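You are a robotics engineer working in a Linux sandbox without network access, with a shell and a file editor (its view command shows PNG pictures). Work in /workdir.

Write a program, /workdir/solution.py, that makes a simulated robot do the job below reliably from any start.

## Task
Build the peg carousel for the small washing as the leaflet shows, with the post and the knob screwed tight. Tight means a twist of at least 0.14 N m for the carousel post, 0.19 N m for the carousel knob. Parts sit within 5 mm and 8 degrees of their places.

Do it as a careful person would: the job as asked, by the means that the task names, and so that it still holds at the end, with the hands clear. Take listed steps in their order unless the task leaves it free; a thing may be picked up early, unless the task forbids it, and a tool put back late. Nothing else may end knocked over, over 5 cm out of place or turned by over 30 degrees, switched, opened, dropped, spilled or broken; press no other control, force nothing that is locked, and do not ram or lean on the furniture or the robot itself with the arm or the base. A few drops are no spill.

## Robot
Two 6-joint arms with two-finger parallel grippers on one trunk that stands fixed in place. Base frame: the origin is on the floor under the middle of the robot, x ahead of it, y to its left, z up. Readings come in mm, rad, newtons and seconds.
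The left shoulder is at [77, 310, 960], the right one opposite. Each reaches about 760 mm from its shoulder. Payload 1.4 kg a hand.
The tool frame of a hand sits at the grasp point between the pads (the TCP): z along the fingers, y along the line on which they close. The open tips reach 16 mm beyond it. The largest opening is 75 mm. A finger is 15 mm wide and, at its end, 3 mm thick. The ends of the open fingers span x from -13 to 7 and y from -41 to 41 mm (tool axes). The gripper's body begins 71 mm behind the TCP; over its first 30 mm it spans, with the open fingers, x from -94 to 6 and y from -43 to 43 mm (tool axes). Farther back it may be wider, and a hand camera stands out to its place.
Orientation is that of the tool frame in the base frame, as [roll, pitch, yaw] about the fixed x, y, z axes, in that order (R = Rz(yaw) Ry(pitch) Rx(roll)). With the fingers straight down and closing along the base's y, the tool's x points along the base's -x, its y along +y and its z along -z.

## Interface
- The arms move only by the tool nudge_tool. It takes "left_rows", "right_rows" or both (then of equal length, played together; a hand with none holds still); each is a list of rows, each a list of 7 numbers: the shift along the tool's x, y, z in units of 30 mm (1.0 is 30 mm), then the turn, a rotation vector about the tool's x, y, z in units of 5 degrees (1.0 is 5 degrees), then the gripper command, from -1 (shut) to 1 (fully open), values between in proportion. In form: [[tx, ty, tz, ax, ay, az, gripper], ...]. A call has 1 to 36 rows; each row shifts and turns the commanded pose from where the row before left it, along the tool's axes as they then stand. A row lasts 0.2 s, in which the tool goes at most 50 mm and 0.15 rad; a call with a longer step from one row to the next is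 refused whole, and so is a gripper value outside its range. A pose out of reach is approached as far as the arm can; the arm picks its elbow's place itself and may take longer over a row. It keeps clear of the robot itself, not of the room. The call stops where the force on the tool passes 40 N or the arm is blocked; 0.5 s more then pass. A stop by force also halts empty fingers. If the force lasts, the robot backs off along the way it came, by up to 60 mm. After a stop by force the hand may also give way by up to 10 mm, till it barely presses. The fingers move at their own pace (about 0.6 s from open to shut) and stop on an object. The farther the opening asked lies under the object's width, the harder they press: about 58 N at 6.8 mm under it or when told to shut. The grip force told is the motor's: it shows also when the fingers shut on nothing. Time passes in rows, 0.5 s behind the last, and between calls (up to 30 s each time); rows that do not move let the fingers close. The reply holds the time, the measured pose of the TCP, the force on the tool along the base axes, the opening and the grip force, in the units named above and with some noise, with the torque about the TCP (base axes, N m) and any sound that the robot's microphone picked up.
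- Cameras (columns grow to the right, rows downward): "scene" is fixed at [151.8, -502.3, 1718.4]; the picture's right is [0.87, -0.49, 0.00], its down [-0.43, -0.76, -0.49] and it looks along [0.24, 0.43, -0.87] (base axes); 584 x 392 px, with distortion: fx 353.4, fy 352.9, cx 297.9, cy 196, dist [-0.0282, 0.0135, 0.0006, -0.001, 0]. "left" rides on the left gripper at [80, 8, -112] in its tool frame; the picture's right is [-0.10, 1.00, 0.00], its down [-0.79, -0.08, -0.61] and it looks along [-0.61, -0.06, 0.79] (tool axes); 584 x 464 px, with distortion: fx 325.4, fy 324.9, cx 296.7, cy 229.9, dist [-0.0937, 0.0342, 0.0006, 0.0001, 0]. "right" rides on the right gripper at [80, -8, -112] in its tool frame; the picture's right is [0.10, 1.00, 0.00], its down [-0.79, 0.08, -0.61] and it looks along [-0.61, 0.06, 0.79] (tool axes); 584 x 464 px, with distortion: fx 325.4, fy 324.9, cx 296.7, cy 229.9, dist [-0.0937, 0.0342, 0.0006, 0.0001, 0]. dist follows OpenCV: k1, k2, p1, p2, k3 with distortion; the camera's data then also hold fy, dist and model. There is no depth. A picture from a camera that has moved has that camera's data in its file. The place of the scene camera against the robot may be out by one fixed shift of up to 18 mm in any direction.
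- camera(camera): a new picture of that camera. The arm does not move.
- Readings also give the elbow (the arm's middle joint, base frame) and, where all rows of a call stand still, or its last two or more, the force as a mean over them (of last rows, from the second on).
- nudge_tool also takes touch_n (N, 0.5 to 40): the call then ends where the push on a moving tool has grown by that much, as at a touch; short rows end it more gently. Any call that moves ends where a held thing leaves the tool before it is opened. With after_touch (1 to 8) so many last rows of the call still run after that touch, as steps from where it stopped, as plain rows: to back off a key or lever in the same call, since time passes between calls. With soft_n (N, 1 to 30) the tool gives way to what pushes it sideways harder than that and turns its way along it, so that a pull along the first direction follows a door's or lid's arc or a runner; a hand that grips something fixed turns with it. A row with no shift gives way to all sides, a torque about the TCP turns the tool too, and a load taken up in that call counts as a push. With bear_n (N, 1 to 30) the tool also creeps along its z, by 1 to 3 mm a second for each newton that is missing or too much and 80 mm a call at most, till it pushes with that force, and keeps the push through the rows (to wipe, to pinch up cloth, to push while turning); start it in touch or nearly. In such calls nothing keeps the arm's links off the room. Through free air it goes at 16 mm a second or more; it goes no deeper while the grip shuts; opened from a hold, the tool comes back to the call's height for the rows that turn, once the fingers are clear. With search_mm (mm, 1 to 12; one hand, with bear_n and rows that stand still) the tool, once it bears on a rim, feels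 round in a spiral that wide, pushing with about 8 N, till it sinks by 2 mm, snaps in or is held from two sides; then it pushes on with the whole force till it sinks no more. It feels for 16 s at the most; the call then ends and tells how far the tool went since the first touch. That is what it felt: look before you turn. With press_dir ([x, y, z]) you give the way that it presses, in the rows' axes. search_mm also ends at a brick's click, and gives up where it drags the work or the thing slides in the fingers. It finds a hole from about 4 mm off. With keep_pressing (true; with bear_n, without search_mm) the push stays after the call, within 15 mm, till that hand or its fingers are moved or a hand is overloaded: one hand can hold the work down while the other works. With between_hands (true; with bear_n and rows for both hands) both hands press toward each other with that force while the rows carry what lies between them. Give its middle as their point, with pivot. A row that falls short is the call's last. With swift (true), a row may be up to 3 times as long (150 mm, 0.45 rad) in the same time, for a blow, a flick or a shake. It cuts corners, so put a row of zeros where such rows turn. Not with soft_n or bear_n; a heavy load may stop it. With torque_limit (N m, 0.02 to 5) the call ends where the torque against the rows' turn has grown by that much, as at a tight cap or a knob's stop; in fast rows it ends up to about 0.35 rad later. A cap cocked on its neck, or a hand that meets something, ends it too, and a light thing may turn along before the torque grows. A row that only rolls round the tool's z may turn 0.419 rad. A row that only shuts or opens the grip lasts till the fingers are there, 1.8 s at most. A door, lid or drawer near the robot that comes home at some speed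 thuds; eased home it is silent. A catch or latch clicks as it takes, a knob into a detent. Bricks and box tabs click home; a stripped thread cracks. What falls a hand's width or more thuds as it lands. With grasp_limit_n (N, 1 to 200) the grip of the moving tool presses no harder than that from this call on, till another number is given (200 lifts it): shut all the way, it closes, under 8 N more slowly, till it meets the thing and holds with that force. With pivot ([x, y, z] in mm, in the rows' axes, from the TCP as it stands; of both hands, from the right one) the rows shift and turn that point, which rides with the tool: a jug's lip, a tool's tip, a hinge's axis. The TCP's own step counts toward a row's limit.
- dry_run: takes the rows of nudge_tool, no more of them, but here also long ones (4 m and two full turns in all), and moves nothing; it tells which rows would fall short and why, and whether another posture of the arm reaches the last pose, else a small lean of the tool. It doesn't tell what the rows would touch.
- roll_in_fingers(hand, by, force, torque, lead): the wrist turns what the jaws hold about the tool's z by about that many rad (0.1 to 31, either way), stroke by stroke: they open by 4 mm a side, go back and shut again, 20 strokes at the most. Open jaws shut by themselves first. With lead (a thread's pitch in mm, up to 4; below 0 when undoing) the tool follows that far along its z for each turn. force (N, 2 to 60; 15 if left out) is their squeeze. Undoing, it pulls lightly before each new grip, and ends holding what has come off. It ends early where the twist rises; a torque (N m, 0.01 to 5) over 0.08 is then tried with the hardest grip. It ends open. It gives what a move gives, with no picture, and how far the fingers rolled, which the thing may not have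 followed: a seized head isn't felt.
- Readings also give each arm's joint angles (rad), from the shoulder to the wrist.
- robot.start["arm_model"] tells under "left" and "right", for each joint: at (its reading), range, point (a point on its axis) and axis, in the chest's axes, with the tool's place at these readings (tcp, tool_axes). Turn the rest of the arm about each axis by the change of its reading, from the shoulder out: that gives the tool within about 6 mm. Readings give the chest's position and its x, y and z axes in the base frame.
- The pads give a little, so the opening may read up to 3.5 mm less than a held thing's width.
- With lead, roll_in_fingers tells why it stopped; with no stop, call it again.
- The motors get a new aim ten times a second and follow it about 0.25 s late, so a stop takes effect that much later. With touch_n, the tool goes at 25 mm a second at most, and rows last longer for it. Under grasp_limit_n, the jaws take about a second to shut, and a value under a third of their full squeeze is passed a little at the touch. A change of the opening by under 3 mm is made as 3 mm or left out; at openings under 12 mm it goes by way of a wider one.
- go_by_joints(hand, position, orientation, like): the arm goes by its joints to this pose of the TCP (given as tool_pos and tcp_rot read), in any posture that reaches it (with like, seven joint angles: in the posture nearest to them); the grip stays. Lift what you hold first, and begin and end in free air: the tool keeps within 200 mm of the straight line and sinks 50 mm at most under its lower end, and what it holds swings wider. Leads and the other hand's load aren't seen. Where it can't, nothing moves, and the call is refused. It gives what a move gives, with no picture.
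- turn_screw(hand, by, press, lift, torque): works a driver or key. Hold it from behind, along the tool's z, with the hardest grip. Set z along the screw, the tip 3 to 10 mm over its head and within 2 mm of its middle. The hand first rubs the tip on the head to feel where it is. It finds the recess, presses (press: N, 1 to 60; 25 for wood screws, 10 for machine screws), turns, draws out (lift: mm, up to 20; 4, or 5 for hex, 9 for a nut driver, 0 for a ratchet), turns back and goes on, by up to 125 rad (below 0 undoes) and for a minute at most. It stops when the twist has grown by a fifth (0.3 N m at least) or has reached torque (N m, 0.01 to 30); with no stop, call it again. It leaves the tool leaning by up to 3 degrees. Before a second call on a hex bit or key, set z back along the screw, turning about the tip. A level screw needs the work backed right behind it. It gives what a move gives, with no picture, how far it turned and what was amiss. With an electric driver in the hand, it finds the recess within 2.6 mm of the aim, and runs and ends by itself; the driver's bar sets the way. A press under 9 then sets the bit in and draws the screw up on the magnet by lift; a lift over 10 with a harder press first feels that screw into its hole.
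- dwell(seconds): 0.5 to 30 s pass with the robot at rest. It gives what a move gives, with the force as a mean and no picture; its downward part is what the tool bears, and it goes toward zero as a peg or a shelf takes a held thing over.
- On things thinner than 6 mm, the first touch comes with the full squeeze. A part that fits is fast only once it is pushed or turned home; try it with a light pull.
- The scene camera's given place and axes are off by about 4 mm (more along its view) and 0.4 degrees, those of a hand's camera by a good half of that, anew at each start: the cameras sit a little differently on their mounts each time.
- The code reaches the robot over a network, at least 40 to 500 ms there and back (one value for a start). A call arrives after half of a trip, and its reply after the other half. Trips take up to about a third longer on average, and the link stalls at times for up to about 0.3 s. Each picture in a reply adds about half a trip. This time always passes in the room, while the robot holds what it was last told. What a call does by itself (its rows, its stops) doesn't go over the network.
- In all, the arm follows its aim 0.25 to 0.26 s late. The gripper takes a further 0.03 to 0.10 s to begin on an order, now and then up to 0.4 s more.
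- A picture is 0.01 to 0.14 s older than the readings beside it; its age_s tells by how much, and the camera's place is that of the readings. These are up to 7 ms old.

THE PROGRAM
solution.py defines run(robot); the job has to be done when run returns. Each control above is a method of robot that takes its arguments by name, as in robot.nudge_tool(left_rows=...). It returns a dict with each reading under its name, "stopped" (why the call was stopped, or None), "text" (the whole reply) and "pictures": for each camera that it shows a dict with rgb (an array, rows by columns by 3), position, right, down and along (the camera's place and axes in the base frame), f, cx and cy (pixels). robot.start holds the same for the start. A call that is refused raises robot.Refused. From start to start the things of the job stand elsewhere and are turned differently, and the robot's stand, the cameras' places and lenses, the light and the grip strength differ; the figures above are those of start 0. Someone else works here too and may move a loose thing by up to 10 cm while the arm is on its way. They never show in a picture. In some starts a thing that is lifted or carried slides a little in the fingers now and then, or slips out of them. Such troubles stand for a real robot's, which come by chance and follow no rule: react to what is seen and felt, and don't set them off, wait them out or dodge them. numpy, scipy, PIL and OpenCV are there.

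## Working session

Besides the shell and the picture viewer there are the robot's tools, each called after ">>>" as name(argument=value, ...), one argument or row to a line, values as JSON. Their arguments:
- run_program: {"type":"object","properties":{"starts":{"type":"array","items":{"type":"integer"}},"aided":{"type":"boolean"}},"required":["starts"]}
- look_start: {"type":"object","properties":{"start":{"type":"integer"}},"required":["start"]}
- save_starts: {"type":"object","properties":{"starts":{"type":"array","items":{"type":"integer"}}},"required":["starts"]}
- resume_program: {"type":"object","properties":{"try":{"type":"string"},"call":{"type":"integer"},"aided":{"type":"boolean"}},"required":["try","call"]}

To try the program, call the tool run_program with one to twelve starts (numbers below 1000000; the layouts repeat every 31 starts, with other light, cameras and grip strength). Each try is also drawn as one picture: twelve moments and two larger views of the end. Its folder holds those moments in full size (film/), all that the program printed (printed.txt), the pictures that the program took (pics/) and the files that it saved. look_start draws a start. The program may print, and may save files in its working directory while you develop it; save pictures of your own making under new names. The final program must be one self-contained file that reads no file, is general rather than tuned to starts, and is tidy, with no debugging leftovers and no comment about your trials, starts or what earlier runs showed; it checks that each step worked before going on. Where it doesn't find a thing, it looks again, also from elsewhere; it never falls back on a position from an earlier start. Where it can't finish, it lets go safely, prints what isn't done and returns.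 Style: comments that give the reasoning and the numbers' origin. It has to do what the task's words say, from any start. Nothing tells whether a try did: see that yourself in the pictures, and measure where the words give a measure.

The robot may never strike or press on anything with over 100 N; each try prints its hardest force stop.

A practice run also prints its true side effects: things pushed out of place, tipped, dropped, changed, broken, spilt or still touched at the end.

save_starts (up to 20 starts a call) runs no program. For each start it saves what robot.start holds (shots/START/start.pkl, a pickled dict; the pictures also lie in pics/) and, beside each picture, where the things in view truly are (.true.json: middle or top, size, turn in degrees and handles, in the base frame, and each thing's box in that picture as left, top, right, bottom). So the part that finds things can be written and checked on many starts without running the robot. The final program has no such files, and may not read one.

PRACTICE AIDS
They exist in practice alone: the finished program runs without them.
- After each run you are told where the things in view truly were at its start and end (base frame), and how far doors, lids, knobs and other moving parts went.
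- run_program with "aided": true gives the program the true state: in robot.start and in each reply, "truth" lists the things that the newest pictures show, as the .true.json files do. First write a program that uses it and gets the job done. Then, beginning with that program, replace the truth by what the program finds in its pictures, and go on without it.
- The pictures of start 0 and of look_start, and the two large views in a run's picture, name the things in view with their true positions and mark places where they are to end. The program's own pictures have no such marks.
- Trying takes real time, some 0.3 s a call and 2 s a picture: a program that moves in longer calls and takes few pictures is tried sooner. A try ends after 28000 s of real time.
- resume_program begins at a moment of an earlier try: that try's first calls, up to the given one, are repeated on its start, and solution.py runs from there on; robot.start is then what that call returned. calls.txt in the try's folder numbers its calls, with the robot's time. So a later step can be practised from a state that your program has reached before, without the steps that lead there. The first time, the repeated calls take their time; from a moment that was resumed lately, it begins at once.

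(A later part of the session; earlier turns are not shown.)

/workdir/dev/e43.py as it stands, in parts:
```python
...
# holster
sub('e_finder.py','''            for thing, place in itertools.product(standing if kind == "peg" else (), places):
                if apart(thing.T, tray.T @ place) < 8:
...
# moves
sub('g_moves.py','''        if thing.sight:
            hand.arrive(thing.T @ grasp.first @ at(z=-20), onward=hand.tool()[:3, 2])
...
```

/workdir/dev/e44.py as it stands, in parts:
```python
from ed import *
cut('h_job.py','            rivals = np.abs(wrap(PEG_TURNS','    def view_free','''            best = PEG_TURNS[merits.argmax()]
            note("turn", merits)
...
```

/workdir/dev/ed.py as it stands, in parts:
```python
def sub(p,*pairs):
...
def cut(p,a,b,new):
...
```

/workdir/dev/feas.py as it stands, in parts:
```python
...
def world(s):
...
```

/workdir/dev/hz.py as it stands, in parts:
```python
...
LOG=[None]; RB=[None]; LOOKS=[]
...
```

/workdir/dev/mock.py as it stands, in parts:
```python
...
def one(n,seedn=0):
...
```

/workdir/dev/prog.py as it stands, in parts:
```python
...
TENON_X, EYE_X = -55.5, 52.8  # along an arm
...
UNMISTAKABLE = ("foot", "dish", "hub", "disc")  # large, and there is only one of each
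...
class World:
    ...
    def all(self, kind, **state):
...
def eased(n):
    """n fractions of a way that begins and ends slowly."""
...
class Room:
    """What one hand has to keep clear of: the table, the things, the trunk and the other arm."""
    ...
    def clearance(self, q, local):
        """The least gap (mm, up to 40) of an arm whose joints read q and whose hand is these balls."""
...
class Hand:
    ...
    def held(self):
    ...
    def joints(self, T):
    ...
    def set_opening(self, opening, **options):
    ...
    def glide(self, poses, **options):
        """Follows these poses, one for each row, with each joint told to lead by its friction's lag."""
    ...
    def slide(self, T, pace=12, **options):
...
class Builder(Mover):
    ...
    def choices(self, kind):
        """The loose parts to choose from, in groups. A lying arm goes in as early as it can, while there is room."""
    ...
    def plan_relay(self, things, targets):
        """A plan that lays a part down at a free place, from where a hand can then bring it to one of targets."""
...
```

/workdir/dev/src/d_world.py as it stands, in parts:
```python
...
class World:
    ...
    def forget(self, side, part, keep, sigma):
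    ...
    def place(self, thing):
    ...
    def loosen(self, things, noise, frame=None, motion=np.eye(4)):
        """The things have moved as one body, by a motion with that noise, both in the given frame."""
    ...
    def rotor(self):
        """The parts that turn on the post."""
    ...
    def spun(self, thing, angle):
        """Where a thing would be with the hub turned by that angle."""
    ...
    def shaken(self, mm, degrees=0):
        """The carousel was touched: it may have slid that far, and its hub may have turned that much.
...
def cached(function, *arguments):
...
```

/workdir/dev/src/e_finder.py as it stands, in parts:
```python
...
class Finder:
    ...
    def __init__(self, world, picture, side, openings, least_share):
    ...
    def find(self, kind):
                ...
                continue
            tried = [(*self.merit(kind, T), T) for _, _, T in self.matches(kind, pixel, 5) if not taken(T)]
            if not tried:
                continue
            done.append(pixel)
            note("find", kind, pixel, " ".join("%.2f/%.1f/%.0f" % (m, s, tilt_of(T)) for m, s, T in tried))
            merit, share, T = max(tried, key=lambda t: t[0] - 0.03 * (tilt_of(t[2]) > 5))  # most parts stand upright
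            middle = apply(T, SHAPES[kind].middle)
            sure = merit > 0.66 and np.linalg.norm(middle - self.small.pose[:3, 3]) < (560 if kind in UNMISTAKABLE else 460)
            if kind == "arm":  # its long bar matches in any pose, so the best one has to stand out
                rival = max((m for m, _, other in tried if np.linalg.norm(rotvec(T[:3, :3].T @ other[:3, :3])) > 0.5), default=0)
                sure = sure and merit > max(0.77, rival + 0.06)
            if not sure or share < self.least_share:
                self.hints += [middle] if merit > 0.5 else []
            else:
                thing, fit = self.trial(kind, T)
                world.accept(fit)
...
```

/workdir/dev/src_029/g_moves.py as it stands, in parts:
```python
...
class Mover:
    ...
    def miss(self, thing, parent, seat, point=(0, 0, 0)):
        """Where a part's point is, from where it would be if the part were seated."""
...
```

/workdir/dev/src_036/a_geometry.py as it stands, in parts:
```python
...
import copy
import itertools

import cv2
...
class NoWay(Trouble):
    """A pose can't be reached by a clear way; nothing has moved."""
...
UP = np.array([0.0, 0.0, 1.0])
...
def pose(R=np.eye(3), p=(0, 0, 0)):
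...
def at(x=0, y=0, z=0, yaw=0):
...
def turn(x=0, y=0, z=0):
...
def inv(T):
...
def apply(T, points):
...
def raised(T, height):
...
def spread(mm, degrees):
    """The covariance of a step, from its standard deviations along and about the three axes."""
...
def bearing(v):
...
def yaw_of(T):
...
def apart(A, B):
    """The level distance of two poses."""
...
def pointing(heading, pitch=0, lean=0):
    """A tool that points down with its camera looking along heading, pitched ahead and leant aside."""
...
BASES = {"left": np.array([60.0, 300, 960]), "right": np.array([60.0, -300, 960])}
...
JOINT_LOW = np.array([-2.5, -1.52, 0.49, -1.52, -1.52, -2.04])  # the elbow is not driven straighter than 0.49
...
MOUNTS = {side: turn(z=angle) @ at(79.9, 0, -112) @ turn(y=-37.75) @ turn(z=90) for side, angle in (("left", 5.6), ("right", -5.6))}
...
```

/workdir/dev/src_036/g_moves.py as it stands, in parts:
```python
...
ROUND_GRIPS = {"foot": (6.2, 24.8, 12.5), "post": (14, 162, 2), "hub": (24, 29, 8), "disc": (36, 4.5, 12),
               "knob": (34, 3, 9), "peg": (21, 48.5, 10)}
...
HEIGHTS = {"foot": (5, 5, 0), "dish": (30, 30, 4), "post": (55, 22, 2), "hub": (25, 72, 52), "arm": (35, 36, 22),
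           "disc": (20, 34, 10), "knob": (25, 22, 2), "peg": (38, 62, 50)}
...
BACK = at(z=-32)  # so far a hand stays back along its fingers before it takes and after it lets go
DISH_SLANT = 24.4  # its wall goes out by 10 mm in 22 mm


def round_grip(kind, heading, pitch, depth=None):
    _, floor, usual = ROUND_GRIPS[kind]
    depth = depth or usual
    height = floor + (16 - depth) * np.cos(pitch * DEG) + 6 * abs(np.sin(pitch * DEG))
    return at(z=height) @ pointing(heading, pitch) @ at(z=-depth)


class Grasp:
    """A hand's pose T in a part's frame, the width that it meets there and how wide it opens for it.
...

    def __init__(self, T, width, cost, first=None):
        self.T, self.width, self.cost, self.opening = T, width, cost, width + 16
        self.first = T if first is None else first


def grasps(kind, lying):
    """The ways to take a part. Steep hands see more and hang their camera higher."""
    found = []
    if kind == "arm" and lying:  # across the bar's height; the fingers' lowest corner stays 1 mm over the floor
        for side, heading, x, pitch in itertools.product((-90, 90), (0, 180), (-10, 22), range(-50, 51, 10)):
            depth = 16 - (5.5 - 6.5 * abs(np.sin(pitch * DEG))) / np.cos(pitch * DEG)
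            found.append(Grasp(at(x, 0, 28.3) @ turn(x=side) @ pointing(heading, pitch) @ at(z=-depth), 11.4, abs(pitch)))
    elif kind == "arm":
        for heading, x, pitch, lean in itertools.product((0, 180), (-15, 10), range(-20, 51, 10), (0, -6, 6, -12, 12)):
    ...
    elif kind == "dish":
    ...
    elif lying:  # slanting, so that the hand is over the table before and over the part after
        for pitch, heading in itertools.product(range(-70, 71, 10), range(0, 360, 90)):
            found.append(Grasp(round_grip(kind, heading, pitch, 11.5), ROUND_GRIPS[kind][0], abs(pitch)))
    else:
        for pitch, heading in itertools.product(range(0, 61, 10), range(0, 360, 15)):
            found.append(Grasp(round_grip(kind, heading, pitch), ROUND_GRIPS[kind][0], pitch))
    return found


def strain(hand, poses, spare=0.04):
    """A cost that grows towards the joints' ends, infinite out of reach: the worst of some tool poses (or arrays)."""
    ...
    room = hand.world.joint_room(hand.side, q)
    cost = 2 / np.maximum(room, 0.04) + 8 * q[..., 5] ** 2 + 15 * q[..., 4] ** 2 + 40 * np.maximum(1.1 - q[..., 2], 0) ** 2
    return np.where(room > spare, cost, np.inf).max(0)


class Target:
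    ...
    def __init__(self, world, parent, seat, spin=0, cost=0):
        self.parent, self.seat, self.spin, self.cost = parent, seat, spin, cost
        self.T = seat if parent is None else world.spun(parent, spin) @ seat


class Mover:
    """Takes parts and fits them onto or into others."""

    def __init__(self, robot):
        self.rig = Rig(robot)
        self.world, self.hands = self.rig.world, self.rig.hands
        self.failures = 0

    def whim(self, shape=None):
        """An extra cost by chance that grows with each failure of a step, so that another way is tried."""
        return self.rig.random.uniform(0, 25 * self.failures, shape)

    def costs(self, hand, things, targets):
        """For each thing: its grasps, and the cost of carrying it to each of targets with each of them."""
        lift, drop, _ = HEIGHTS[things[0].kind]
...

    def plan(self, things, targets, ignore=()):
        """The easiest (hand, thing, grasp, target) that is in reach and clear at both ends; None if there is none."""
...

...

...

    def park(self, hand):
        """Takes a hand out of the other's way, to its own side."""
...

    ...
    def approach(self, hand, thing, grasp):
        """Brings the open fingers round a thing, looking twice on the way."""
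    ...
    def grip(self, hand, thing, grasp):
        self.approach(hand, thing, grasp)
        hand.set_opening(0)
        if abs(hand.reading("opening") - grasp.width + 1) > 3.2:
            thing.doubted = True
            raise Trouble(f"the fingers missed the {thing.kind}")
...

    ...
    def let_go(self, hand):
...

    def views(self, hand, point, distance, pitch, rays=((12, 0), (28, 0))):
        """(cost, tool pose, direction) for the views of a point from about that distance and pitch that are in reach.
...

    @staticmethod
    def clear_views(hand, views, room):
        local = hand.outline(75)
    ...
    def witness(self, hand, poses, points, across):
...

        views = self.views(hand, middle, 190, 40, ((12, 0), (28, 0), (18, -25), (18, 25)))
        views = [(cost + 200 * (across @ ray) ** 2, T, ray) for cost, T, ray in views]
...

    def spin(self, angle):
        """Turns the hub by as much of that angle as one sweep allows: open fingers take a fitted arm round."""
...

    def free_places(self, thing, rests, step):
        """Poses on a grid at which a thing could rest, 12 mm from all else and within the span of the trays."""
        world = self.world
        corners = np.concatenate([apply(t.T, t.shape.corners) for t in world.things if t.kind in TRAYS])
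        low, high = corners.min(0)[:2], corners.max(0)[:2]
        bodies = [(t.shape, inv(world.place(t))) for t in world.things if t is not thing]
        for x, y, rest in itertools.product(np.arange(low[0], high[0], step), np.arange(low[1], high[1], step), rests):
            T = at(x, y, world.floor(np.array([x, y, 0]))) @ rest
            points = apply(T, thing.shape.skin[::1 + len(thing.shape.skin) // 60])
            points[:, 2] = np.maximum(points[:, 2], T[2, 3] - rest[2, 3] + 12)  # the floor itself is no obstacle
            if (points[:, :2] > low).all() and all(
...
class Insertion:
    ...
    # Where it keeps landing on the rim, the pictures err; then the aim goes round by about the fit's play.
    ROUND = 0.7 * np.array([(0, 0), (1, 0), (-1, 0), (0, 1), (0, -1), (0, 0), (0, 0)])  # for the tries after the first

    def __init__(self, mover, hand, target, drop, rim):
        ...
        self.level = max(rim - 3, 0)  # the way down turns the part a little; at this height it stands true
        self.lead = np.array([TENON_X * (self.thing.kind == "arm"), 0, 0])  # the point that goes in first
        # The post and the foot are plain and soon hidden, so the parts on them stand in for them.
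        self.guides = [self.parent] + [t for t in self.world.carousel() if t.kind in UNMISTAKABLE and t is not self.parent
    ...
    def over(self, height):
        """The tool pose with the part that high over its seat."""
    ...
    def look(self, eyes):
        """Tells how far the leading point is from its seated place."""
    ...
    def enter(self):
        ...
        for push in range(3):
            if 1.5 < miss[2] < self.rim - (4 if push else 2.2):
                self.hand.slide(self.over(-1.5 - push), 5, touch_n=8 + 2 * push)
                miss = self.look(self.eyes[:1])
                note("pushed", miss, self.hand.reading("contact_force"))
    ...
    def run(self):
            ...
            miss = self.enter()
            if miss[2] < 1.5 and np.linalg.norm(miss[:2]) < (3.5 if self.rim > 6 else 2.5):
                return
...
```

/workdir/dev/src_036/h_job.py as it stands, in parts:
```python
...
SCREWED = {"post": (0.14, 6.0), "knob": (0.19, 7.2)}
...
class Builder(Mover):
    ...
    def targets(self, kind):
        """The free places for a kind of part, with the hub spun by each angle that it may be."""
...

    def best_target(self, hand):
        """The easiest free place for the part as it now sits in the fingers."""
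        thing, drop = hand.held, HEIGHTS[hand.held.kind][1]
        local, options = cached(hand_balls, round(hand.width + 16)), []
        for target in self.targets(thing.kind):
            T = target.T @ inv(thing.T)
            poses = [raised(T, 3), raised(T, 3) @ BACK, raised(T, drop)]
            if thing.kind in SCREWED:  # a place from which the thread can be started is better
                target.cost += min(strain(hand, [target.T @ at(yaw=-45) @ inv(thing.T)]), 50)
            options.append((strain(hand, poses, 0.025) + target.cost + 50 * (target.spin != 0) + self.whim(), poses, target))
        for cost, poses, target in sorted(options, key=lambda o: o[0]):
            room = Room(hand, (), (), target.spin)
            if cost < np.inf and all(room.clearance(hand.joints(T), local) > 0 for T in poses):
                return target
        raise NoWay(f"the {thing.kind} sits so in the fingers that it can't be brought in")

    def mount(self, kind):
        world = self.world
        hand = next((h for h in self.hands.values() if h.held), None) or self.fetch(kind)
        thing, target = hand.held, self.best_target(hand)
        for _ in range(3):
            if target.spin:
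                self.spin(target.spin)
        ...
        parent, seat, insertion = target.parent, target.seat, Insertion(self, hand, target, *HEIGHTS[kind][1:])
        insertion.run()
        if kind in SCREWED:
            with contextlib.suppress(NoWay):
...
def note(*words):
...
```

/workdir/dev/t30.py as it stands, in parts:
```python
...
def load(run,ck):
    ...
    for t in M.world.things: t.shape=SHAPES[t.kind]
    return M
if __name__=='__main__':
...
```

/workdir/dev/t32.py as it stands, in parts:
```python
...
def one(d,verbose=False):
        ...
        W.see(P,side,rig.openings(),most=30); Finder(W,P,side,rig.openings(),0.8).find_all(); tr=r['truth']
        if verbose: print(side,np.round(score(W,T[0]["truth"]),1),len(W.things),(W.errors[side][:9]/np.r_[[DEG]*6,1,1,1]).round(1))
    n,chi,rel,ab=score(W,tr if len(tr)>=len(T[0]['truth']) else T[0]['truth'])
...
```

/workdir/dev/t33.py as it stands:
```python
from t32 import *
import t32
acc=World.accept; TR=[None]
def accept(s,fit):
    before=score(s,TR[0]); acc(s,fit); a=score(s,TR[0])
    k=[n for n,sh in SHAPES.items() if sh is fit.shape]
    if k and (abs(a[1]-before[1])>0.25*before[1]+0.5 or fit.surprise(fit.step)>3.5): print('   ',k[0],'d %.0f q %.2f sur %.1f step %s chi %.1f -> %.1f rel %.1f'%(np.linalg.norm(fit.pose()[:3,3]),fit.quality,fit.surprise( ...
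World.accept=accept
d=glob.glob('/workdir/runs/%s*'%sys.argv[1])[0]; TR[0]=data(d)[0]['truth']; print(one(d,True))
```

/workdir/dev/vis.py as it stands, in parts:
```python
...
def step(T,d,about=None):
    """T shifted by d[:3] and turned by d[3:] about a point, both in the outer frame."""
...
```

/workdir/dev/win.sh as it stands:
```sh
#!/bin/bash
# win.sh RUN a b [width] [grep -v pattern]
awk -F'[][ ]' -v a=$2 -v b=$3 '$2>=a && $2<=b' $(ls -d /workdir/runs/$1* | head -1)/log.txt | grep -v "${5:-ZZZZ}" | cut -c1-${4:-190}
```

```bash
cd /workdir/dev; export OMP_NUM_THREADS=1 OPENBLAS_NUM_THREADS=1; sed -i 's/len(W.things),(W.errors/len(W.things),[t.kind for t in W.things if t.doubted],(W.errors/' t32.py; (python3 t33.py 036_start10 | cut -c1-150 > /tmp/a.txt &  (python3 t33.py 036_start60; python3 t33.py 032_start13) | cut -c1-150 > /tmp/b.txt; wait); cat /tmp/a.txt; tail -14 /tmp/b.txt; grep doubt /tmp/b.txt
```

```text
    peg d 454 q 0.79 sur 0.6 step [ 1.5 -4.5 -3.9  0.   0.   1.9] chi 2.8 -> 4.5 rel 3.4
right [ 3.   4.1  6.6 30.8] 3 [] [-0.  -0.1 -0.2  0.2  0.5 -0.6 -0.5 -1.   3. ]
    peg tray d 428 q 0.64 sur 3.0 step [  3.3   0.  -11.7   1.4   0.7   0.2] chi 1.2 -> 2.4 rel 1.7
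right [ 5.   2.9  2.1 29.2] 7 ['post'] [ -0.2  -0.5  -0.3  -1.8  -0.9   2.  -20.   -8.    1.6]
right [ 5.   3.6  1.1 26.8] 7 ['post'] [ -0.   -0.6  -0.3  -2.2  -1.2   1.3 -23.2  -8.9   0.4]
right [ 7.   3.   2.5 25.5] 9 ['post'] [  0.2  -0.9  -0.7  -1.9  -1.6   0.5 -26.7  -9.1  -2.4]
    foot d 472 q 0.68 sur 1.2 step [-2.1 -2.9  2.1  0.3  0.1 -0.2] chi 2.9 -> 7.8 rel 8.6
right [ 8.   7.9  8.6 25.4] 10 ['post'] [  0.2  -0.9  -0.9  -1.8  -1.6   0.6 -26.9  -9.1  -2.6]
    peg d 420 q 0.72 sur 2.3 step [-0.5 -1.6  0.1  0.4  0.3  0.5] chi 9.9 -> 13.7 rel 9.7
right [ 8.  14.6  9.4 24.9] 10 ['post'] [  0.4  -0.6  -0.5  -2.4  -2.   -0.1 -27.4  -8.1   0.1]
right [ 9.  13.2 10.5 24.9] 11 ['post'] [  0.3  -0.8  -0.3  -2.8  -1.8   0.2 -28.4  -9.5   1.7]
right [10.  12.1 10.7 25. ] 12 ['post'] [  0.4  -1.1  -0.2  -2.9  -1.7   0.2 -27.7  -9.6   1.8]
right [10.  12.  10.4 24.7] 12 ['post'] [  0.4  -0.9  -0.   -3.4  -1.8   0.3 -29.3 -10.4   2.7]
right [10.  12.1 10.4 24.7] 12 ['post'] [  0.4  -0.9  -0.   -3.4  -1.8   0.3 -29.2 -10.4   2.7]
right [10.  14.9 10.5 24.7] 12 ['post'] [  0.4  -0.9  -0.1  -3.3  -1.8   0.3 -29.1 -10.    2.6]
    dish d 444 q 0.72 sur 5.4 step [ 4.6  0.8 -2.  -0.2  0.2  0.1] chi 14.9 -> 14.4 rel 10.4
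right [10.  15.4  9.9 24.7] 12 ['post'] [  0.4  -0.9   0.   -3.4  -1.9   0.3 -29.6  -9.9   3.3]
right [10.  15.7  9.9 24.7] 12 ['post'] [  0.4  -0.9   0.   -3.5  -1.8   0.3 -29.4  -9.9   3.5]
right [10.  17.5  9.8 24.8] 12 ['post'] [  0.3  -1.    0.1  -3.6  -1.8   0.3 -29.3  -9.9   4. ]
right [10.  17.8  9.9 24.6] 12 [] [  0.4  -0.9   0.4  -4.1  -1.8   0.3 -30.  -10.6   5.8]
right [10.  17.7  9.8 24.6] 12 [] [  0.4  -0.9   0.4  -4.   -1.8   0.3 -30.2 -10.6   5.5]
left [10.  17.2  9.  21.3] 12 [] [ -0.7  -0.4   0.5  -0.4  -2.    0.2 -21.4  -7.   -5. ]
left [15.  12.7  8.9 21.4] 19 [] [ -0.7  -0.6   0.   -0.8  -2.1   1.6 -23.2  -6.9   0.5]
left [15.  12.8  9.  21.4] 19 [] [ -0.7  -0.4  -0.   -0.6  -2.1   1.7 -22.7  -7.   -0.7]
left [16.  12.2  9.  21.6] 20 [] [ -0.7  -0.3  -0.2  -0.5  -2.2   1.6 -23.4  -6.8   0.1]
036_start10 things 20 chi 12.2 rel 9.0 abs 22 doubted 0 (89s)
left [9.  0.5 4.2 4.9] 11 ['post'] [-0.2 -0.1 -0.  -0.9 -0.7 -0.5 -2.9 -0.9 -1.3]
left [13.   0.7  7.5  4.6] 17 ['post'] [-0.3 -0.2 -0.2 -1.1 -0.9 -0.3 -3.4  0.8  0.8]
left [14.   1.1  6.3  4.3] 18 ['post'] [-0.3  0.3 -0.6 -0.4 -1.  -0.5 -3.   0.7 -1.3]
    arm d 338 q 0.92 sur 3.9 step [ 0.9  0.6  1.   0.2 -0.2  0.2] chi 1.1 -> 0.9 rel 6.0
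left [14.   0.9  6.   4.7] 18 ['post'] [-0.5  0.2 -0.3 -0.6 -0.9 -0.2 -2.2  1.6 -0.6]
036_start60 things 18 chi 0.9 rel 6.0 abs 5 doubted 1 (49s)
    hub d 452 q 0.83 sur 3.6 step [ 6.  -3.7 -8.4 -0.4  3.2  1.2] chi 3.3 -> 2.2 rel 7.2
right [ 5.   2.5  5.3 21. ] 5 [] [  0.1  -1.   -0.5  -1.1  -0.8  -0.1 -14.3  -7.1  -2. ]
right [ 9.   1.   4.4 18.8] 11 [] [  0.7  -1.6  -0.1  -1.8  -1.7  -1.3 -18.3  -6.6  -1.6]
right [10.   0.7  3.9 16.5] 12 [] [  1.   -1.   -0.2  -2.1  -2.2  -2.3 -19.9  -7.   -0.6]
left [10.   0.6  2.3 11.7] 12 [] [-0.3 -0.   0.3  1.4  1.4  0.9 -5.5 -6.2  0.3]
left [ 16.  376.3  42.1  12.9] 20 [] [-0.3 -0.2  0.5  1.8  0.9  0.9 -3.2 -5.6 -0.5]
left [15.   0.8  2.8 13.5] 20 ['arm'] [-0.4 -0.4  0.5  1.8  1.   1.  -3.1 -5.2 -0.6]
032_start13 things 20 chi 0.8 rel 2.8 abs 13 doubted 1 (22s)
036_start60 things 18 chi 0.9 rel 6.0 abs 5 doubted 1 (49s)
032_start13 things 20 chi 0.8 rel 2.8 abs 13 doubted 1 (22s)
```

```bash
cd /workdir/dev; for a in "035_start12 481 620" "035_start13 309 460" "035_start28 355 430" "036_start14 621 732" "036_start30 890 1000" "036_start60 976 1130"; do echo $a; ./win.sh $a 70 | grep "probe\|pushed\|=====" | awk '/=====/{n++} n<2 && !/=====/{printf "%s ", $0} END{print ""}' | sed 's/\[[0-9]* [0-9]*s\]//g; s/  */ /g' | cut -c1-620; done
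```

```text
035_start12 481 620
 probe [-1.3 -1.4 20.18] [-4.8, 0.2, 4.3] probe [-2.84 -1.19 20.86] [0.1, -0.6, -0.2] probe [ 0.28 -1.07 15.33] [-1.1, -1.5, -2.4] pushed [ 0.13 -1.28 -0.46] [0.0, 0.3, 2.3] 
035_start13 309 460
 probe [-0.05 -0.01 20.94] [-1.2, 0.4, 9.8] probe [ 0.38 -0.71 20.74] [-2.9, 0.9, 10.6] probe [-0.27 0.29 21.14] [-2.4, -0.7, 7.7] probe [-0.71 0.07 21.07] [-2.8, 0.4, 10.1] probe [ 0.01 0.24 17.31] [-2.3, 0.7, -0.3] pushed [ 0.6 -0.09 -0.21] [-2.4, 0.2, -0.6] 
035_start28 355 430
 probe [-0.14 -0.41 21.99] [-0.7, 1.3, 7.5] probe [ 0.03 -0.1 21.54] [-0.4, 0.9, 7.8] probe [-0.02 -0.28 16.47] [-3.7, -0.5, -1.1] pushed [ 2.1 -1.72 0.93] [-1.2, 0.3, 0.3] 
036_start14 621 732
 probe [-0.59 2.04 21.56] [-5.3, 0.2, 4.4] probe [-3.86 -0.41 21.51] [-0.2, -0.7, 2.5] probe [ 0.32 -0.87 17.29] [0.6, -0.3, 1.2] pushed [-0.48 -0.55 -0.25] [-2.6, 0.3, 5.0] 
036_start30 890 1000
 probe [-0.16 0.35 43.52] [2.0, -1.0, 0.5] pushed [-1.78 2.76 2.5 ] [0.4, 0.7, 2.0] pushed [-3.79 -2.65 3.41] [1.0, 0.9, 7.1] pushed [-8.91 3.12 0.65] [-1.3, -0.8, 10.5] probe [ 1.12 0.08 43.1 ] [1.5, -0.2, 1.6] pushed [-1.76 1.38 2.56] [1.9, -1.2, 4.4] pushed [-2.2 -0.05 2.67] [0.9, 0.2, 7.4] pushed [-6.34 -6.9 4.87] [-0.4, -1.9, 9.9] probe [ 1.55 1.01 43.28] [1.5, -0.4, 1.7] 
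036_start60 976 1130
 probe [-0.22 -0.38 44.65] [-0.5, -0.6, 0.3] pushed [-1.46 -5.46 5.48] [0.3, 0.5, 6.9] pushed [-0.19 -0.69 3.07] [0.4, -0.2, 8.3] pushed [0.22 1.51 2.45] [-3.4, -6.2, 5.1] probe [-0.32 3.31 50.87] [0.4, 2.1, 6.0] probe [ 0.63 1.83 51.05] [1.2, 2.1, 6.4] probe [-0.83 0.68 50.91] [1.6, 2.0, 6.9] 
```

```bash
cd /workdir/dev; python3 - <<'E'
from ed import *
sub('e_finder.py','''            sure = merit > 0.66 and np.linalg.norm(middle - self.small.pose[:3, 3]) < (560 if kind in UNMISTAKABLE else 460)
''','''            farthest = 560 if kind in UNMISTAKABLE else 460 if self.known() else 330  # the first find sets the camera's tilt
            sure = merit > 0.66 and np.linalg.norm(middle - self.small.pose[:3, 3]) < farthest
''')
sub('g_moves.py','''    def __init__(self, T, width, cost, first=None):
        self.T, self.width, self.cost, self.opening = T, width, cost, width + 16
''','''    def __init__(self, T, width, cost, first=None, spare=16):
        self.T, self.width, self.cost, self.opening = T, width, cost + 3 * (16 - spare), width + spare
''',
'''    """The ways to take a part. Steep hands see more and hang their camera higher."""''',
'''    """The ways to take a part. Steep hands see more and hang their camera higher; a dropped part may lie in a tight spot."""''',
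'''        for side, heading, x, pitch in itertools.product((-90, 90), (0, 180), (-10, 22), range(-50, 51, 10)):
''','''        for side, heading, x, pitch, spare in itertools.product((-90, 90), (0, 180), (-10, 22), range(-50, 51, 10), (16, 8)):
''',
'''            found.append(Grasp(at(x, 0, 28.3) @ turn(x=side) @ pointing(heading, pitch) @ at(z=-depth), 11.4, abs(pitch)))
''','''            T = at(x, 0, 28.3) @ turn(x=side) @ pointing(heading, pitch) @ at(z=-depth)
            found.append(Grasp(T, 11.4, abs(pitch), spare=spare))
''',
'''        for pitch, heading in itertools.product(range(-70, 71, 10), range(0, 360, 90)):
            found.append(Grasp(round_grip(kind, heading, pitch, 11.5), ROUND_GRIPS[kind][0], abs(pitch)))
    else:
        for pitch, heading in itertools.product(range(0, 61, 10), range(0, 360, 15)):
            found.append(Grasp(round_grip(kind, heading, pitch), ROUND_GRIPS[kind][0], pitch))
''','''        for pitch, heading, spare in itertools.product(range(-90, 91, 10), range(0, 360, 90), (16, 8)):
            found.append(Grasp(round_grip(kind, heading, pitch, 11.5), ROUND_GRIPS[kind][0], abs(pitch), spare=spare))
    else:  # over the low parts the camera only just clears the trays' holders, so these get more choice
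        headings = np.arange(0, 360, 7.5 if kind in ("knob", "disc") else 15)
        for pitch, heading, rise in itertools.product((0, 10, 20, *range(30, 61, 5)), headings, (0, 6) if kind == "knob" else (0,)):
            found.append(Grasp(at(z=rise) @ round_grip(kind, heading, pitch), ROUND_GRIPS[kind][0], pitch + 5 * rise))
''',
'''    cost = 2 / np.maximum(room, 0.04) + 8 * q[..., 5] ** 2 + 15 * q[..., 4] ** 2 + 40 * np.maximum(1.1 - q[..., 2], 0) ** 2
''','''    cost = 2 / np.maximum(room, 0.04) + 8 * q[..., 5] ** 2 + 15 * q[..., 4] ** 2 + 40 * np.maximum(1.1 - q[..., 2], 0) ** 2
    # A part may sit 2 degrees or 5 mm off in the fingers; a nearly straight elbow turns by 0.08 rad for those 5 mm.
    cost += 1400 * np.clip(0.08 - np.minimum(room, 0.4 * (q[..., 2] - JOINT_LOW[2])), 0, 0.05)
''',
'''        self.T = seat if parent is None else world.spun(parent, spin) @ seat
''','''        self.T = seat if parent is None else world.spun(parent, spin) @ seat
        self.drawbacks = {}  # an extra cost for each hand, once it is worked out


def view_poses(side, distance, pitch, rays):
    """Tool poses from which a camera sees the origin, with the directions of these views and what they cost.

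    rays tell where in the picture it may show, as angles from the fingers' direction: up (from 35 degrees
    on the gripper is in the way) and to the side.
    """
    found = []
    for turned, tipped, far, (up, aside) in itertools.product(range(-105, 106, 15), range(0, 51, 10), (1, 1.25, 1.6, 2.1), rays):
        ray = (turn(y=-up) @ turn(x=aside))[:3, 2]
        T = pointing(turned, tipped) @ at(*-MOUNTS[side][:3, 3] - far * distance * ray)
        found.append((T, T[:3, :3] @ ray, 0.7 * abs(tipped + up - 20 - pitch) + 70 * far + 0.4 * abs(aside)))
    return [np.array(column) for column in zip(*found)]
''',
'''        self.failures = 0

''','''        self.failures = 0  # of the present step
        self.misses = []  # the hands and places of its failed insertions

''')
cut('g_moves.py','    def plan(self, things, targets, ignore=()):','    def park(self, hand):','''    def drawback(self, hand, target, T):
        """What it costs to fit a part with the tool at T where that has failed, or where no camera can watch from the side."""
        if hand not in target.drawbacks and target.parent:
            point = target.T[:3, 3] + HEIGHTS_OVER_SEAT * UP
            views = self.views(hand.other, point, 190, 40, SIDE_RAYS)
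            blind = not any(self.clear_views(hand.other, views, Room(hand.other, (), [hand.joints(T)], target.spin)))
            target.drawbacks[hand] = 200 * blind + 150 * sum(h is hand and apart(P, target.T) < 40 for h, P in self.misses)
        return target.drawbacks.get(hand, 0)

    def plan(self, things, targets, ignore=()):
        """The easiest (hand, thing, grasp, target) that is in reach and clear at both ends; None if there is none."""
        lift, drop, _ = HEIGHTS[things[0].kind]
        options, rooms, known = [], {}, {}
        for hand in self.hands.values():
            for thing, ways, costs in self.costs(hand, things, [target.T for target in targets]):
                costs = costs + [[target.cost] for target in targets] + self.whim(costs.shape)
                options += [(costs[k, g], hand, thing, ways[g], targets[k]) for k, g in np.argwhere(costs < np.inf)]

        def clear(hand, grasp, place):
            """Whether the hand has room at a thing or a target."""
            if (hand, grasp, place) not in known:
                taking = isinstance(place, Thing)
                T, height = (place.T @ grasp.first, lift) if taking else (raised(place.T, 3) @ grasp.T, drop)
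                if (hand, place) not in rooms:
                    rooms[hand, place] = Room(hand, [*ignore, *([place] if taking else things)], (), 0 if taking else place.spin)
                local = cached(hand_balls, round(grasp.opening if taking else grasp.width + 16))
                known[hand, grasp, place] = all(rooms[hand, place].clearance(hand.joints(P), local) > 0.5
                                                for P in (T, T @ BACK, raised(T, height / 2), raised(T, height)))
            return known[hand, grasp, place]

        least, best = np.inf, None
        for cost, hand, thing, grasp, target in sorted(options, key=lambda o: o[0]):
            if cost >= least or len(known) > 4000:  # each check takes some ms
                break
            if cost + target.drawbacks.get(hand, 0) < least and clear(hand, grasp, thing) and clear(hand, grasp, target):
                cost += self.drawback(hand, target, raised(target.T, drop) @ grasp.T)
                if cost < least:
                    least, best = cost, (hand, thing, grasp, target)
        note("plan", least, best and (best[0].side, best[1].kind, "grasp", best[2].cost, "spin", best[3].spin), len(known))
        return best

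''')
sub('g_moves.py','''            point = target.T[:3, 3] + HEIGHTS_OVER_SEAT * UP
            views = self.views(hand.other, point, 190, 40, SIDE_RAYS)
''','''            views = self.views(hand.other, point, 190, 40, SIDE_RAYS)
''','''    def drawback(self, hand, target, T):
        """What it costs to fit a part with the tool at T where that has failed, or where no camera can watch from the side."""
        if hand not in target.drawbacks and target.parent:
''','''    def drawback(self, hand, target, kind, grip):
        """What it costs to fit a part that is gripped so where that has failed, or where no camera can watch from the side."""
        if hand not in target.drawbacks and target.parent:
            _, drop, rim = HEIGHTS[kind]
            point, T = apply(target.T, leading_point(kind) + rim * UP), raised(target.T, drop) @ grip
''','self.drawback(hand, target, raised(target.T, drop) @ grasp.T)','self.drawback(hand, target, thing.kind, grasp.T)',
'''DISH_SLANT = 24.4  # its wall goes out by 10 mm in 22 mm
''','''DISH_SLANT = 24.4  # its wall goes out by 10 mm in 22 mm
AHEAD_RAYS = ((12, 0), (28, 0))
SIDE_RAYS = AHEAD_RAYS + ((18, -25), (18, 25))


def leading_point(kind):
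    """The point of a part that goes into its seat first."""
    return np.array([TENON_X * (kind == "arm"), 0, 0])
''',
'''        self.lead = np.array([TENON_X * (self.thing.kind == "arm"), 0, 0])  # the point that goes in first
''','''        self.lead = leading_point(self.thing.kind)
        self.slack = 3.5 if self.thing.kind == "peg" else 1.5  # a finger may meet the eye; the peg falls home when let go
''',
"self.views(hand, middle, 190, 40, ((12, 0), (28, 0), (18, -25), (18, 25)))","self.views(hand, middle, 190, 40, SIDE_RAYS)",
'''            if 1.5 < miss[2] < self.rim - (4 if push else 2.2):
                self.hand.slide(self.over(-1.5 - push), 5, touch_n=8 + 2 * push)
''','''            if self.slack < miss[2] < self.rim - (4 if push else 2.2):
                self.hand.slide(self.over(self.slack - 3 - push), 5, touch_n=8 + 2 * push)
''',
"if miss[2] < 1.5 and np.linalg.norm(miss[:2]) < (3.5 if self.rim > 6 else 2.5):","if miss[2] < self.slack and np.linalg.norm(miss[:2]) < (6 if self.rim > 6 else 2.5):",
'''        self.approach(hand, thing, grasp)
        hand.set_opening(0)
''','''        self.approach(hand, thing, grasp)
        # The pads pass on up to 1.5 times their squeeze, should a peg catch in its holder.
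        hand.set_opening(0, **({"grasp_limit_n": 40} if thing.kind == "peg" else {}))
''',
"(0, 1), (0, -1), (0, 0), (0, 0)])","(0, 1), (0, -1), (0, 0)])")
cut('g_moves.py','    def views(self, hand, point, distance, pitch, rays=((12, 0), (28, 0))):','    @staticmethod\n    def clear_views','''    def views(self, hand, point, distance, pitch, rays=AHEAD_RAYS):
        """(cost, tool pose, direction) for the views of a point from about that distance and pitch that are in reach."""
        poses, directions, costs = cached(view_poses, hand.side, distance, pitch, rays)
        frame = at(*point, bearing(point - BASES[hand.side]))
        costs = costs + strain(hand, [frame @ poses]) + self.whim(len(costs))
        return [(costs[k], frame @ poses[k], frame[:3, :3] @ directions[k]) for k in np.flatnonzero(costs < np.inf)]

''')
cut('h_job.py','    def best_target(self, hand):','    def mount(self, kind):','''    def best_target(self, hand):
        """The easiest free place for the part as it now sits in the fingers."""
        thing, drop = hand.held, HEIGHTS[hand.held.kind][1]
        local, options = cached(hand_balls, round(hand.width + 16)), []
        for target in self.targets(thing.kind):
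            T = target.T @ inv(thing.T)
            poses = [raised(T, 3), raised(T, 3) @ BACK, raised(T, drop)]
            if thing.kind in SCREWED:  # a place from which the thread can be started is better
                target.cost += min(strain(hand, [target.T @ at(yaw=-45) @ inv(thing.T)]), 50)
            options.append((strain(hand, poses, 0.012) + target.cost + 50 * (target.spin != 0) + self.whim(), poses, target))
        least, best = np.inf, None
        for cost, poses, target in sorted(options, key=lambda o: o[0]):
            if cost < least and all(Room(hand, (), (), target.spin).clearance(hand.joints(T), local) > 0 for T in poses):
                cost += self.drawback(hand, target, thing.kind, inv(thing.T))
                if cost < least:
                    least, best = cost, target
        if best is None:
            raise NoWay(f"the {thing.kind} sits so in the fingers that it can't be brought in")
        note("target", least, best.spin, best.drawbacks[hand])
        return best

''')
sub('h_job.py','''        insertion.run()
        if kind in SCREWED:''','''        self.misses.append((hand, target.T))  # the list is cleared once the step is done
        insertion.run()
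        if kind in SCREWED:''','''                step()
                self.failures = 0
''','''                step()
                self.failures, self.misses = 0, []
''','''        world = self.world
        for hand in self.hands.values():
            thing = hand.held
            if thing:
                self.rig.look([hand])
''','''        world = self.world
        for hand in self.hands.values():
            if self.failures > 1:  # a false fit may have misled the filter, so it gets some doubt back
                world.forget(hand.side, slice(0, 21), 0.99, world.PRIOR[:21])
            thing = hand.held
            if thing:
                self.rig.look([hand])
''')
E
grep -n "def pointing" -A6 src/a_geometry.py; grep -n "^def at" -A4 src/a_geometry.py; python3 build.py; sed -n 1,200p mock.py | grep -n "def \|Builder" | head -30
```

```text
129:def pointing(heading, pitch=0, lean=0):
130-    """A tool that points down with its camera looking along heading, pitched ahead and leant aside."""
131-    return turn(z=heading) @ turn(y=-pitch) @ turn(x=lean) @ pose(np.diag([-1.0, 1, -1]))
132-
133-
134-def between(A, B, mm=30, degrees=6):
135-    """The poses on the straight way from A to B, without A."""
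49:def at(x=0, y=0, z=0, yaw=0):
50-    return pose(rot(UP * yaw * DEG), (x, y, z))
51-
52-
53-def turn(x=0, y=0, z=0):
8:    def __init__(s,n,out):
10:    def log(s,*a): print('[%d %.0fs]'%(s.n,s.t),*[np.round(x,2) if isinstance(x,(np.ndarray,float)) else x for x in a],file=s.out,flush=True)
11:    def spend(s,dt):
15:    def reply(s,stopped=None,extra=None):
22:    def act(s,h):
24:    def check(s,h,T):
30:    def nudge_tool(s,**k):
45:    def go_by_joints(s,hand,position,orientation,like):
47:    def dwell(s,seconds): s.spend(seconds+.2); return s.reply()
48:    def camera(s,camera):
52:def see(s,picture,side,openings,focus=(),most=8):
62:def why(hand,q,local):
69:def travel(s,T,opening=None):
75:def one(n,seedn=0):
77:    M=rb.M=Builder(rb); W=M.world; rs=np.random.default_rng(n+100*seedn); t0=time.process_time(); troubles=[]
80:    def survey():
84:    def grip(hand,thing,grasp):
89:    def screw(kind):
```

```bash
cd /workdir/dev; export OMP_NUM_THREADS=1 OPENBLAS_NUM_THREADS=1; sed -i 's/    return M$/    M.__dict__.setdefault("misses",[]); M.failures=0\n    return M/' t30.py; cat > t31.py <<'E'
from t30 import *
for run,ck,kind in (('036_start14','10','knob'),('036_start14','01','post'),('036_start30','end','peg'),('036_start30','04','arm'),('036_start34','14','peg'),('036_start60','14','peg')):
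    M=load(run,ck); W=M.world; t0=time.time(); print(run,ck,kind)
    tg=M.targets(kind); th=M.choices(kind)[0]
    p=M.plan(th,tg)
    if not p:
        hz.LOG[0]=open('/dev/null','w'); p=M.plan_relay(th,tg); hz.LOG[0]=sys.stdout; print('relay',p and (p[0].side,p[2].cost,p[3].T[:3,3]))
    print('   %.1fs'%(time.time()-t0))
E
python3 t31.py; sed -n 75,125p mock.py | cut -c1-200
```

```text
036_start14 10 knob
 plan 61.01 ('left', 'knob', 'grasp', 45, 'spin', 0) 10
   0.3s
036_start14 01 post
 plan 194.9 ('right', 'post', 'grasp', 60, 'spin', 0) 2
   1.1s
036_start30 end peg
 plan 313.18 ('right', 'peg', 'grasp', 74, 'spin', -120) 43
   0.5s
036_start30 04 arm
 plan 116.99 ('left', 'arm', 'grasp', 0, 'spin', 20) 3
   0.2s
036_start34 14 peg
 plan 52.02 ('left', 'peg', 'grasp', 35, 'spin', 0) 4
   0.5s
036_start60 14 peg
 plan 49.39 ('left', 'peg', 'grasp', 30, 'spin', 0) 4
   0.5s
def one(n,seedn=0):
    out=open('/tmp/mock/%d.txt'%n,'w'); rb=RB[0]=Mock(n,out); prog.note=rb.log; rb.kind=None
    M=rb.M=Builder(rb); W=M.world; rs=np.random.default_rng(n+100*seedn); t0=time.process_time(); troubles=[]
    prog.print=lambda *a:troubles.append(a[0])
    for h in BASES: W.errors[h][:9]=rs.normal(size=9)*W.PRIOR[:9]*.7
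    def survey():
        seed(W,shot_truth(n)); M.fence(); W.charted=TABLE_Z
    M.survey=survey
    g0=M.grip
    def grip(hand,thing,grasp):
        rb.hint=grasp.width; g0(hand,thing,grasp)
        if thing.kind!='foot': thing.T=from_step(rs.normal(size=6)*[.7,.1,.7,.4*DEG,1.5*DEG,.4*DEG])@thing.T
    M.grip=grip
    s0=M.screw
    def screw(kind):
        rb.hint=ROUND_GRIPS[kind][0]; rb.kind=kind; s0(kind); rb.kind=None
    M.screw=screw
    try: M.build(); M.finish()
    except Exception: rb.log(traceback.format_exc()); troubles.append('EXC '+traceback.format_exc().split('\n')[-2])
    w={}
    for g,c,k in rb.worst: w.setdefault(k,[]).append((g,c))
    print(n,'%.0fs robot %.0fs cpu %d pics'%(rb.t,time.process_time()-t0,rb.pics),[(t[:60],troubles.count(t)) for t in dict.fromkeys(troubles) if 'built' not in t and 'tight at' not in t],{k:(len(v),m
    rb.log({k:round(v) for k,v in rb.tm.items()})
    return M
if __name__=='__main__':
    os.makedirs('/tmp/mock',exist_ok=True)
    for a in sys.argv[1:]: one(int(a),int(os.environ.get('SEED',0)))
```

```bash
cd /workdir/dev; export OMP_NUM_THREADS=1 OPENBLAS_NUM_THREADS=1; (SEED=3 timeout 560 python3 mock.py 14 30 3 1 5 7 9 11 13 15 17 19 21 23 25 > /tmp/m1.txt 2>&1 & SEED=3 timeout 560 python3 mock.py 29 2 28 0 4 6 8 10 12 16 18 20 22 24 26 27 > /tmp/m2.txt 2>&1; wait); cat /tmp/m1.txt /tmp/m2.txt | cut -c1-220
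```

```text
14 1747s robot 87s cpu 268 pics [] {'arrive/approach/grip': (1, (-2.4, 807))}
30 1735s robot 72s cpu 265 pics [] {}
3 1756s robot 87s cpu 265 pics [] {}
1 1672s robot 87s cpu 257 pics [] {}
5 1681s robot 91s cpu 258 pics [] {}
7 1774s robot 78s cpu 270 pics [] {}
29 1824s robot 73s cpu 283 pics [("fitting the arm: the arm sits so in the fingers that it can'", 2)] {}
2 1855s robot 67s cpu 307 pics [('fitting the peg: no hand can turn the hub', 8), ('Not done: fitting the peg and all after it.', 1)] {}
28 1699s robot 64s cpu 262 pics [] {}
0 1704s robot 91s cpu 260 pics [] {}
4 1661s robot 89s cpu 254 pics [] {}
6 1786s robot 79s cpu 273 pics [] {}
8 1703s robot 66s cpu 263 pics [] {}
```

```bash
cd /workdir/dev; grep -v "arrive\|hover\|probe\|pushed\|piece\|height\|after\|in hand\|view\|turn \[" /tmp/mock/2.txt | tail -32 | cut -c1-130 | head -22; grep -B4 -A8 "TROUBLE" /tmp/mock/29.txt | grep -v "hover\|probe\|view" | cut -c1-130 | head -24
```

```text
[1061 1768s] look right dish:202 hub:203
[1062 1769s] look right dish:202
[1062 1769s] look right dish:202 hub:203
[1062 1769s] ===== fitting the peg
[1062 1769s] target 158.2 -180 0
[1062 1769s] TROUBLE no hand can turn the hub
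[1063 1770s] look left 
[1065 1774s] look right dish:0
[1065 1774s] look right dish:0 hub:203
[1067 1780s] look right dish:315
[1067 1780s] look right dish:315 hub:182
[1069 1784s] look right dish:248
[1069 1784s] look right dish:248 hub:209
[1069 1784s] ===== fitting the peg
[1069 1784s] target 164.86 -170 0
[1069 1784s] TROUBLE no hand can turn the hub
[1070 1785s] look left 
[1072 1789s] look right dish:143
[1072 1789s] look right dish:143 hub:215
[1074 1793s] look right dish:249
[1074 1793s] look right dish:249 hub:209
[1076 1797s] look right dish:315
[410 701s] look left arm:220
[414 705s] look left arm:204
[418 711s] look left 
[418 711s] in hand [-1.08  0.85 -0.1   0.65  2.67  0.53]
[418 711s] TROUBLE the arm sits so in the fingers that it can't be brought in
[419 711s] look left 
[421 715s] look right dish:102
[421 715s] look right dish:102 hub:421 arm:191 arm:209 arm:194
[421 715s] ===== fitting the arm
[421 715s] TROUBLE the arm sits so in the fingers that it can't be brought in
[422 716s] look left 
[424 719s] look right dish:57
[424 719s] look right dish:57 hub:425 arm:151 arm:202 arm:114
[426 721s] look left 
[430 725s] look left 
[437 734s] look left arm:209
[437 734s] ===== fitting the arm
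[437 734s] plan 80.73 ('left', 'arm', 'grasp', 7.0, 'spin', 60) 2
```

```bash
cd /workdir/dev; grep "=====\|TROUBLE\|plan\|target\|spin\|spun\|foot " /tmp/mock/2.txt | grep -v look | awk '/fitting the knob/{p=1} p||/foot/' | cut -c1-110 | head -48
```

```text
[0 0s] ===== placing the foot
[13 27s] foot [453. 264.] [502.65 283.79] 391.23 431.06 68
[13 27s] plan 8.15 ('left', 'foot', 'grasp', 0, 'spin', 0) 2
[596 988s] ===== fitting the knob
[596 988s] plan 36.01 ('left', 'knob', 'grasp', 30, 'spin', 0) 8
[606 1004s] target 12.5 0 0
[638 1054s] ===== tightening the knob
[758 1298s] ===== fitting the peg
[758 1298s] plan 27.31 ('left', 'peg', 'grasp', 10, 'spin', 0) 2
[769 1314s] target 14.19 0 0
[801 1359s] ===== fitting the peg
[801 1359s] plan 36.76 ('left', 'peg', 'grasp', 30, 'spin', 0) 2
[812 1382s] target 4.85 0 0
[844 1425s] ===== fitting the peg
[844 1425s] plan 39.85 ('left', 'peg', 'grasp', 20, 'spin', 0) 2
[855 1444s] target 8.77 0 0
[887 1488s] ===== fitting the peg
[887 1488s] plan 43.27 ('left', 'peg', 'grasp', 20, 'spin', 0) 2
[898 1509s] target 17.71 0 0
[930 1556s] ===== fitting the peg
[930 1556s] plan 52.81 ('left', 'peg', 'grasp', 45, 'spin', 0) 2
[941 1581s] target 4.19 0 0
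[973 1625s] ===== fitting the peg
[973 1625s] plan 67.11 ('left', 'peg', 'grasp', 40, 'spin', 0) 4
[984 1649s] target 156.79 -180 0
[984 1649s] TROUBLE no hand can turn the hub
[991 1664s] ===== fitting the peg
[991 1664s] target 158.57 -180 0
[991 1664s] TROUBLE no hand can turn the hub
[996 1670s] ===== fitting the peg
[996 1670s] target 167.48 -170 0
[996 1670s] TROUBLE no hand can turn the hub
[1002 1680s] ===== fitting the peg
[1002 1680s] target 170.3 -160 0
[1002 1680s] TROUBLE no hand can turn the hub
[1039 1728s] ===== fitting the peg
[1039 1728s] plan 94.25 ('left', 'peg', 'grasp', 40, 'spin', 0) 8
[1050 1747s] target 198.36 -180 0
[1050 1747s] TROUBLE no hand can turn the hub
[1057 1762s] ===== fitting the peg
[1057 1762s] target 185.53 -160 0
[1057 1762s] TROUBLE no hand can turn the hub
[1062 1769s] ===== fitting the peg
[1062 1769s] target 158.2 -180 0
[1062 1769s] TROUBLE no hand can turn the hub
[1069 1784s] ===== fitting the peg
[1069 1784s] target 164.86 -170 0
[1069 1784s] TROUBLE no hand can turn the hub
```

```bash
cd /workdir/dev; python3 - <<'E'
from ed import *
cut('g_moves.py','''        def clear(hand, grasp, place):''','    def park(self, hand):','''        def cramp(hand, grasp, place):
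            """A cost for little room at a thing or a target, infinite for none; the part may sit some mm off in the fingers."""
            if (hand, grasp, place) not in known:
                taking = isinstance(place, Thing)
                T, height = (place.T @ grasp.first, lift) if taking else (raised(place.T, 3) @ grasp.T, drop)
                if (hand, place) not in rooms:
                    rooms[hand, place] = Room(hand, [*ignore, *([place] if taking else things)], (), 0 if taking else place.spin)
                local, gap = cached(hand_balls, round(grasp.opening if taking else grasp.width + 16)), 3
                for P in (T, T @ BACK, raised(T, height / 2), raised(T, height)):
                    gap = min(gap, rooms[hand, place].clearance(hand.joints(P), local)) if gap > 0.5 else gap
                known[hand, grasp, place] = (3 - gap) * (4 if taking else 12) if gap > 0.5 else np.inf
            return known[hand, grasp, place]

        least, best = np.inf, None
        for cost, hand, thing, grasp, target in sorted(options, key=lambda o: o[0]):
            if cost >= least or len(known) > 4000:  # each check takes some ms
                break
            for place in (thing, target):
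                cost += cramp(hand, grasp, place) if cost + target.drawbacks.get(hand, 0) < least else np.inf
            if cost < least and (cost := cost + self.drawback(hand, target, thing.kind, grasp.T)) < least:
                least, best = cost, (hand, thing, grasp, target)
        note("plan", least, best and (best[0].side, best[1].kind, "grasp", best[2].cost, "spin", best[3].spin), len(known))
        return best

''')
cut('g_moves.py','    def spin(self, angle):','    def free_places(self','''    def plan_spin(self, angle):
        """(hand, arm, grasp, angle) for a free hand to turn the hub by as much of that angle as one sweep allows, or None."""
        world, axis = self.world, at(*self.world.one("hub").T[:3, 3])
        angles = np.linspace(0, angle, 2 + int(abs(angle) / 4))
        turns = np.array([axis @ at(yaw=a) @ inv(axis) for a in angles])
        options = []
        for hand, arm, grasp in itertools.product(self.hands.values(), world.all("arm", fitted=True), cached(grasps, "arm", False)):
            if np.allclose(grasp.first, grasp.T) and not hand.held:
                T = turns @ arm.T @ grasp.T
                costs = np.maximum.accumulate(strain(hand, (T, T @ BACK)))
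                options += [(cost + grasp.cost - 2 * abs(angles[k]) + self.whim(), k, hand, arm, grasp) for k, cost in enumerate(costs)
                            if cost < np.inf and (abs(angles[k]) > 20 or k == len(angles) - 1)]
        for _, k, hand, arm, grasp in sorted(options, key=lambda o: o[0])[:600]:
            local = cached(hand_balls, round(grasp.opening))
            if all(Room(hand, [arm], (), angles[i]).clearance(hand.joints(turns[i] @ arm.T @ grasp.T @ back), local) > 2
                   for i in (0, k, k // 2) for back in (np.eye(4), BACK)):
                return hand, arm, grasp, angles[k]
        return None

    def spin(self, angle):
        """Turns the hub towards that angle: open fingers take a fitted arm round."""
        world, plan = self.world, self.plan_spin(angle)
        if plan is None:
            raise NoWay("no hand can turn the hub")
        note("spin", angle, plan[3], plan[0].side)
        hand, arm, grasp, angle = plan
        self.approach(hand, arm, grasp)
        hand.set_opening(grasp.width + 5)
        axis = at(*world.one("hub").T[:3, 3])
        hand.glide([axis @ at(yaw=angle * t) @ inv(axis) @ arm.T @ grasp.T for t in eased(3 + int(abs(angle) / 4))])
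        world.loosen(world.rotor(), spread(0, [0, 0, 2]), axis, at(yaw=angle))
        hand.width = grasp.width
        self.let_go(hand)
        world.shaken(0.5)
        self.rig.look([hand], arm, world.one("hub"))
        note("spun", yaw_of(world.one("hub").T))

''')
sub('h_job.py','''        least, best = np.inf, None
        for cost, poses, target in sorted(options, key=lambda o: o[0]):
''','''        least, best, plan_spin = np.inf, None, functools.cache(self.plan_spin)
        for cost, poses, target in sorted(options, key=lambda o: o[0]):
''','''                if cost < least:
                    least, best = cost, target
''','''                if cost < least and (not target.spin or plan_spin(target.spin)):
                    least, best = cost, target
''')
sub('a_geometry.py','import itertools\n','import functools\nimport itertools\n')
E
sed -n 1,22p src/a_geometry.py; python3 build.py;  export OMP_NUM_THREADS=1 OPENBLAS_NUM_THREADS=1; (SEED=3 timeout 400 python3 mock.py 29 9 11 13  > /tmp/m1.txt 2>&1 & SEED=3 timeout 400 python3 mock.py 2 10 12 16 > /tmp/m2.txt 2>&1; wait); cat /tmp/m1.txt /tmp/m2.txt | cut -c1-220
```

```text
"""Builds the peg carousel in the leaflet's order: dish, post, hub, arms, clamp disc, knob, pegs.

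The fits leave 0.5 to 0.8 mm a side, while the hands lie some millimetres and degrees from where
they are read. So the edges of the parts' known shapes are fitted to every picture of the hand
cameras, and one Kalman filter holds the places of all parts together with the errors of both arms.
Lengths are in mm; angles are in degrees where a name or a comment doesn't say rad.
"""
import collections
import contextlib
import copy
import functools
import itertools

import cv2
import numpy as np
from scipy.sparse.csgraph import dijkstra
from scipy.spatial import ConvexHull
from scipy.spatial.distance import cdist
from scipy.spatial.transform import Rotation


class Trouble(Exception):
29 1779s robot 83s cpu 273 pics [] {}
9 1680s robot 69s cpu 261 pics [] {}
11 1694s robot 78s cpu 260 pics [] {}
13 1654s robot 109s cpu 255 pics [] {'range': (1, (-99, 707))}
2 1700s robot 66s cpu 262 pics [] {}
10 1697s robot 94s cpu 259 pics [] {}
12 1712s robot 80s cpu 262 pics [] {}
16 1753s robot 79s cpu 269 pics [] {}
```

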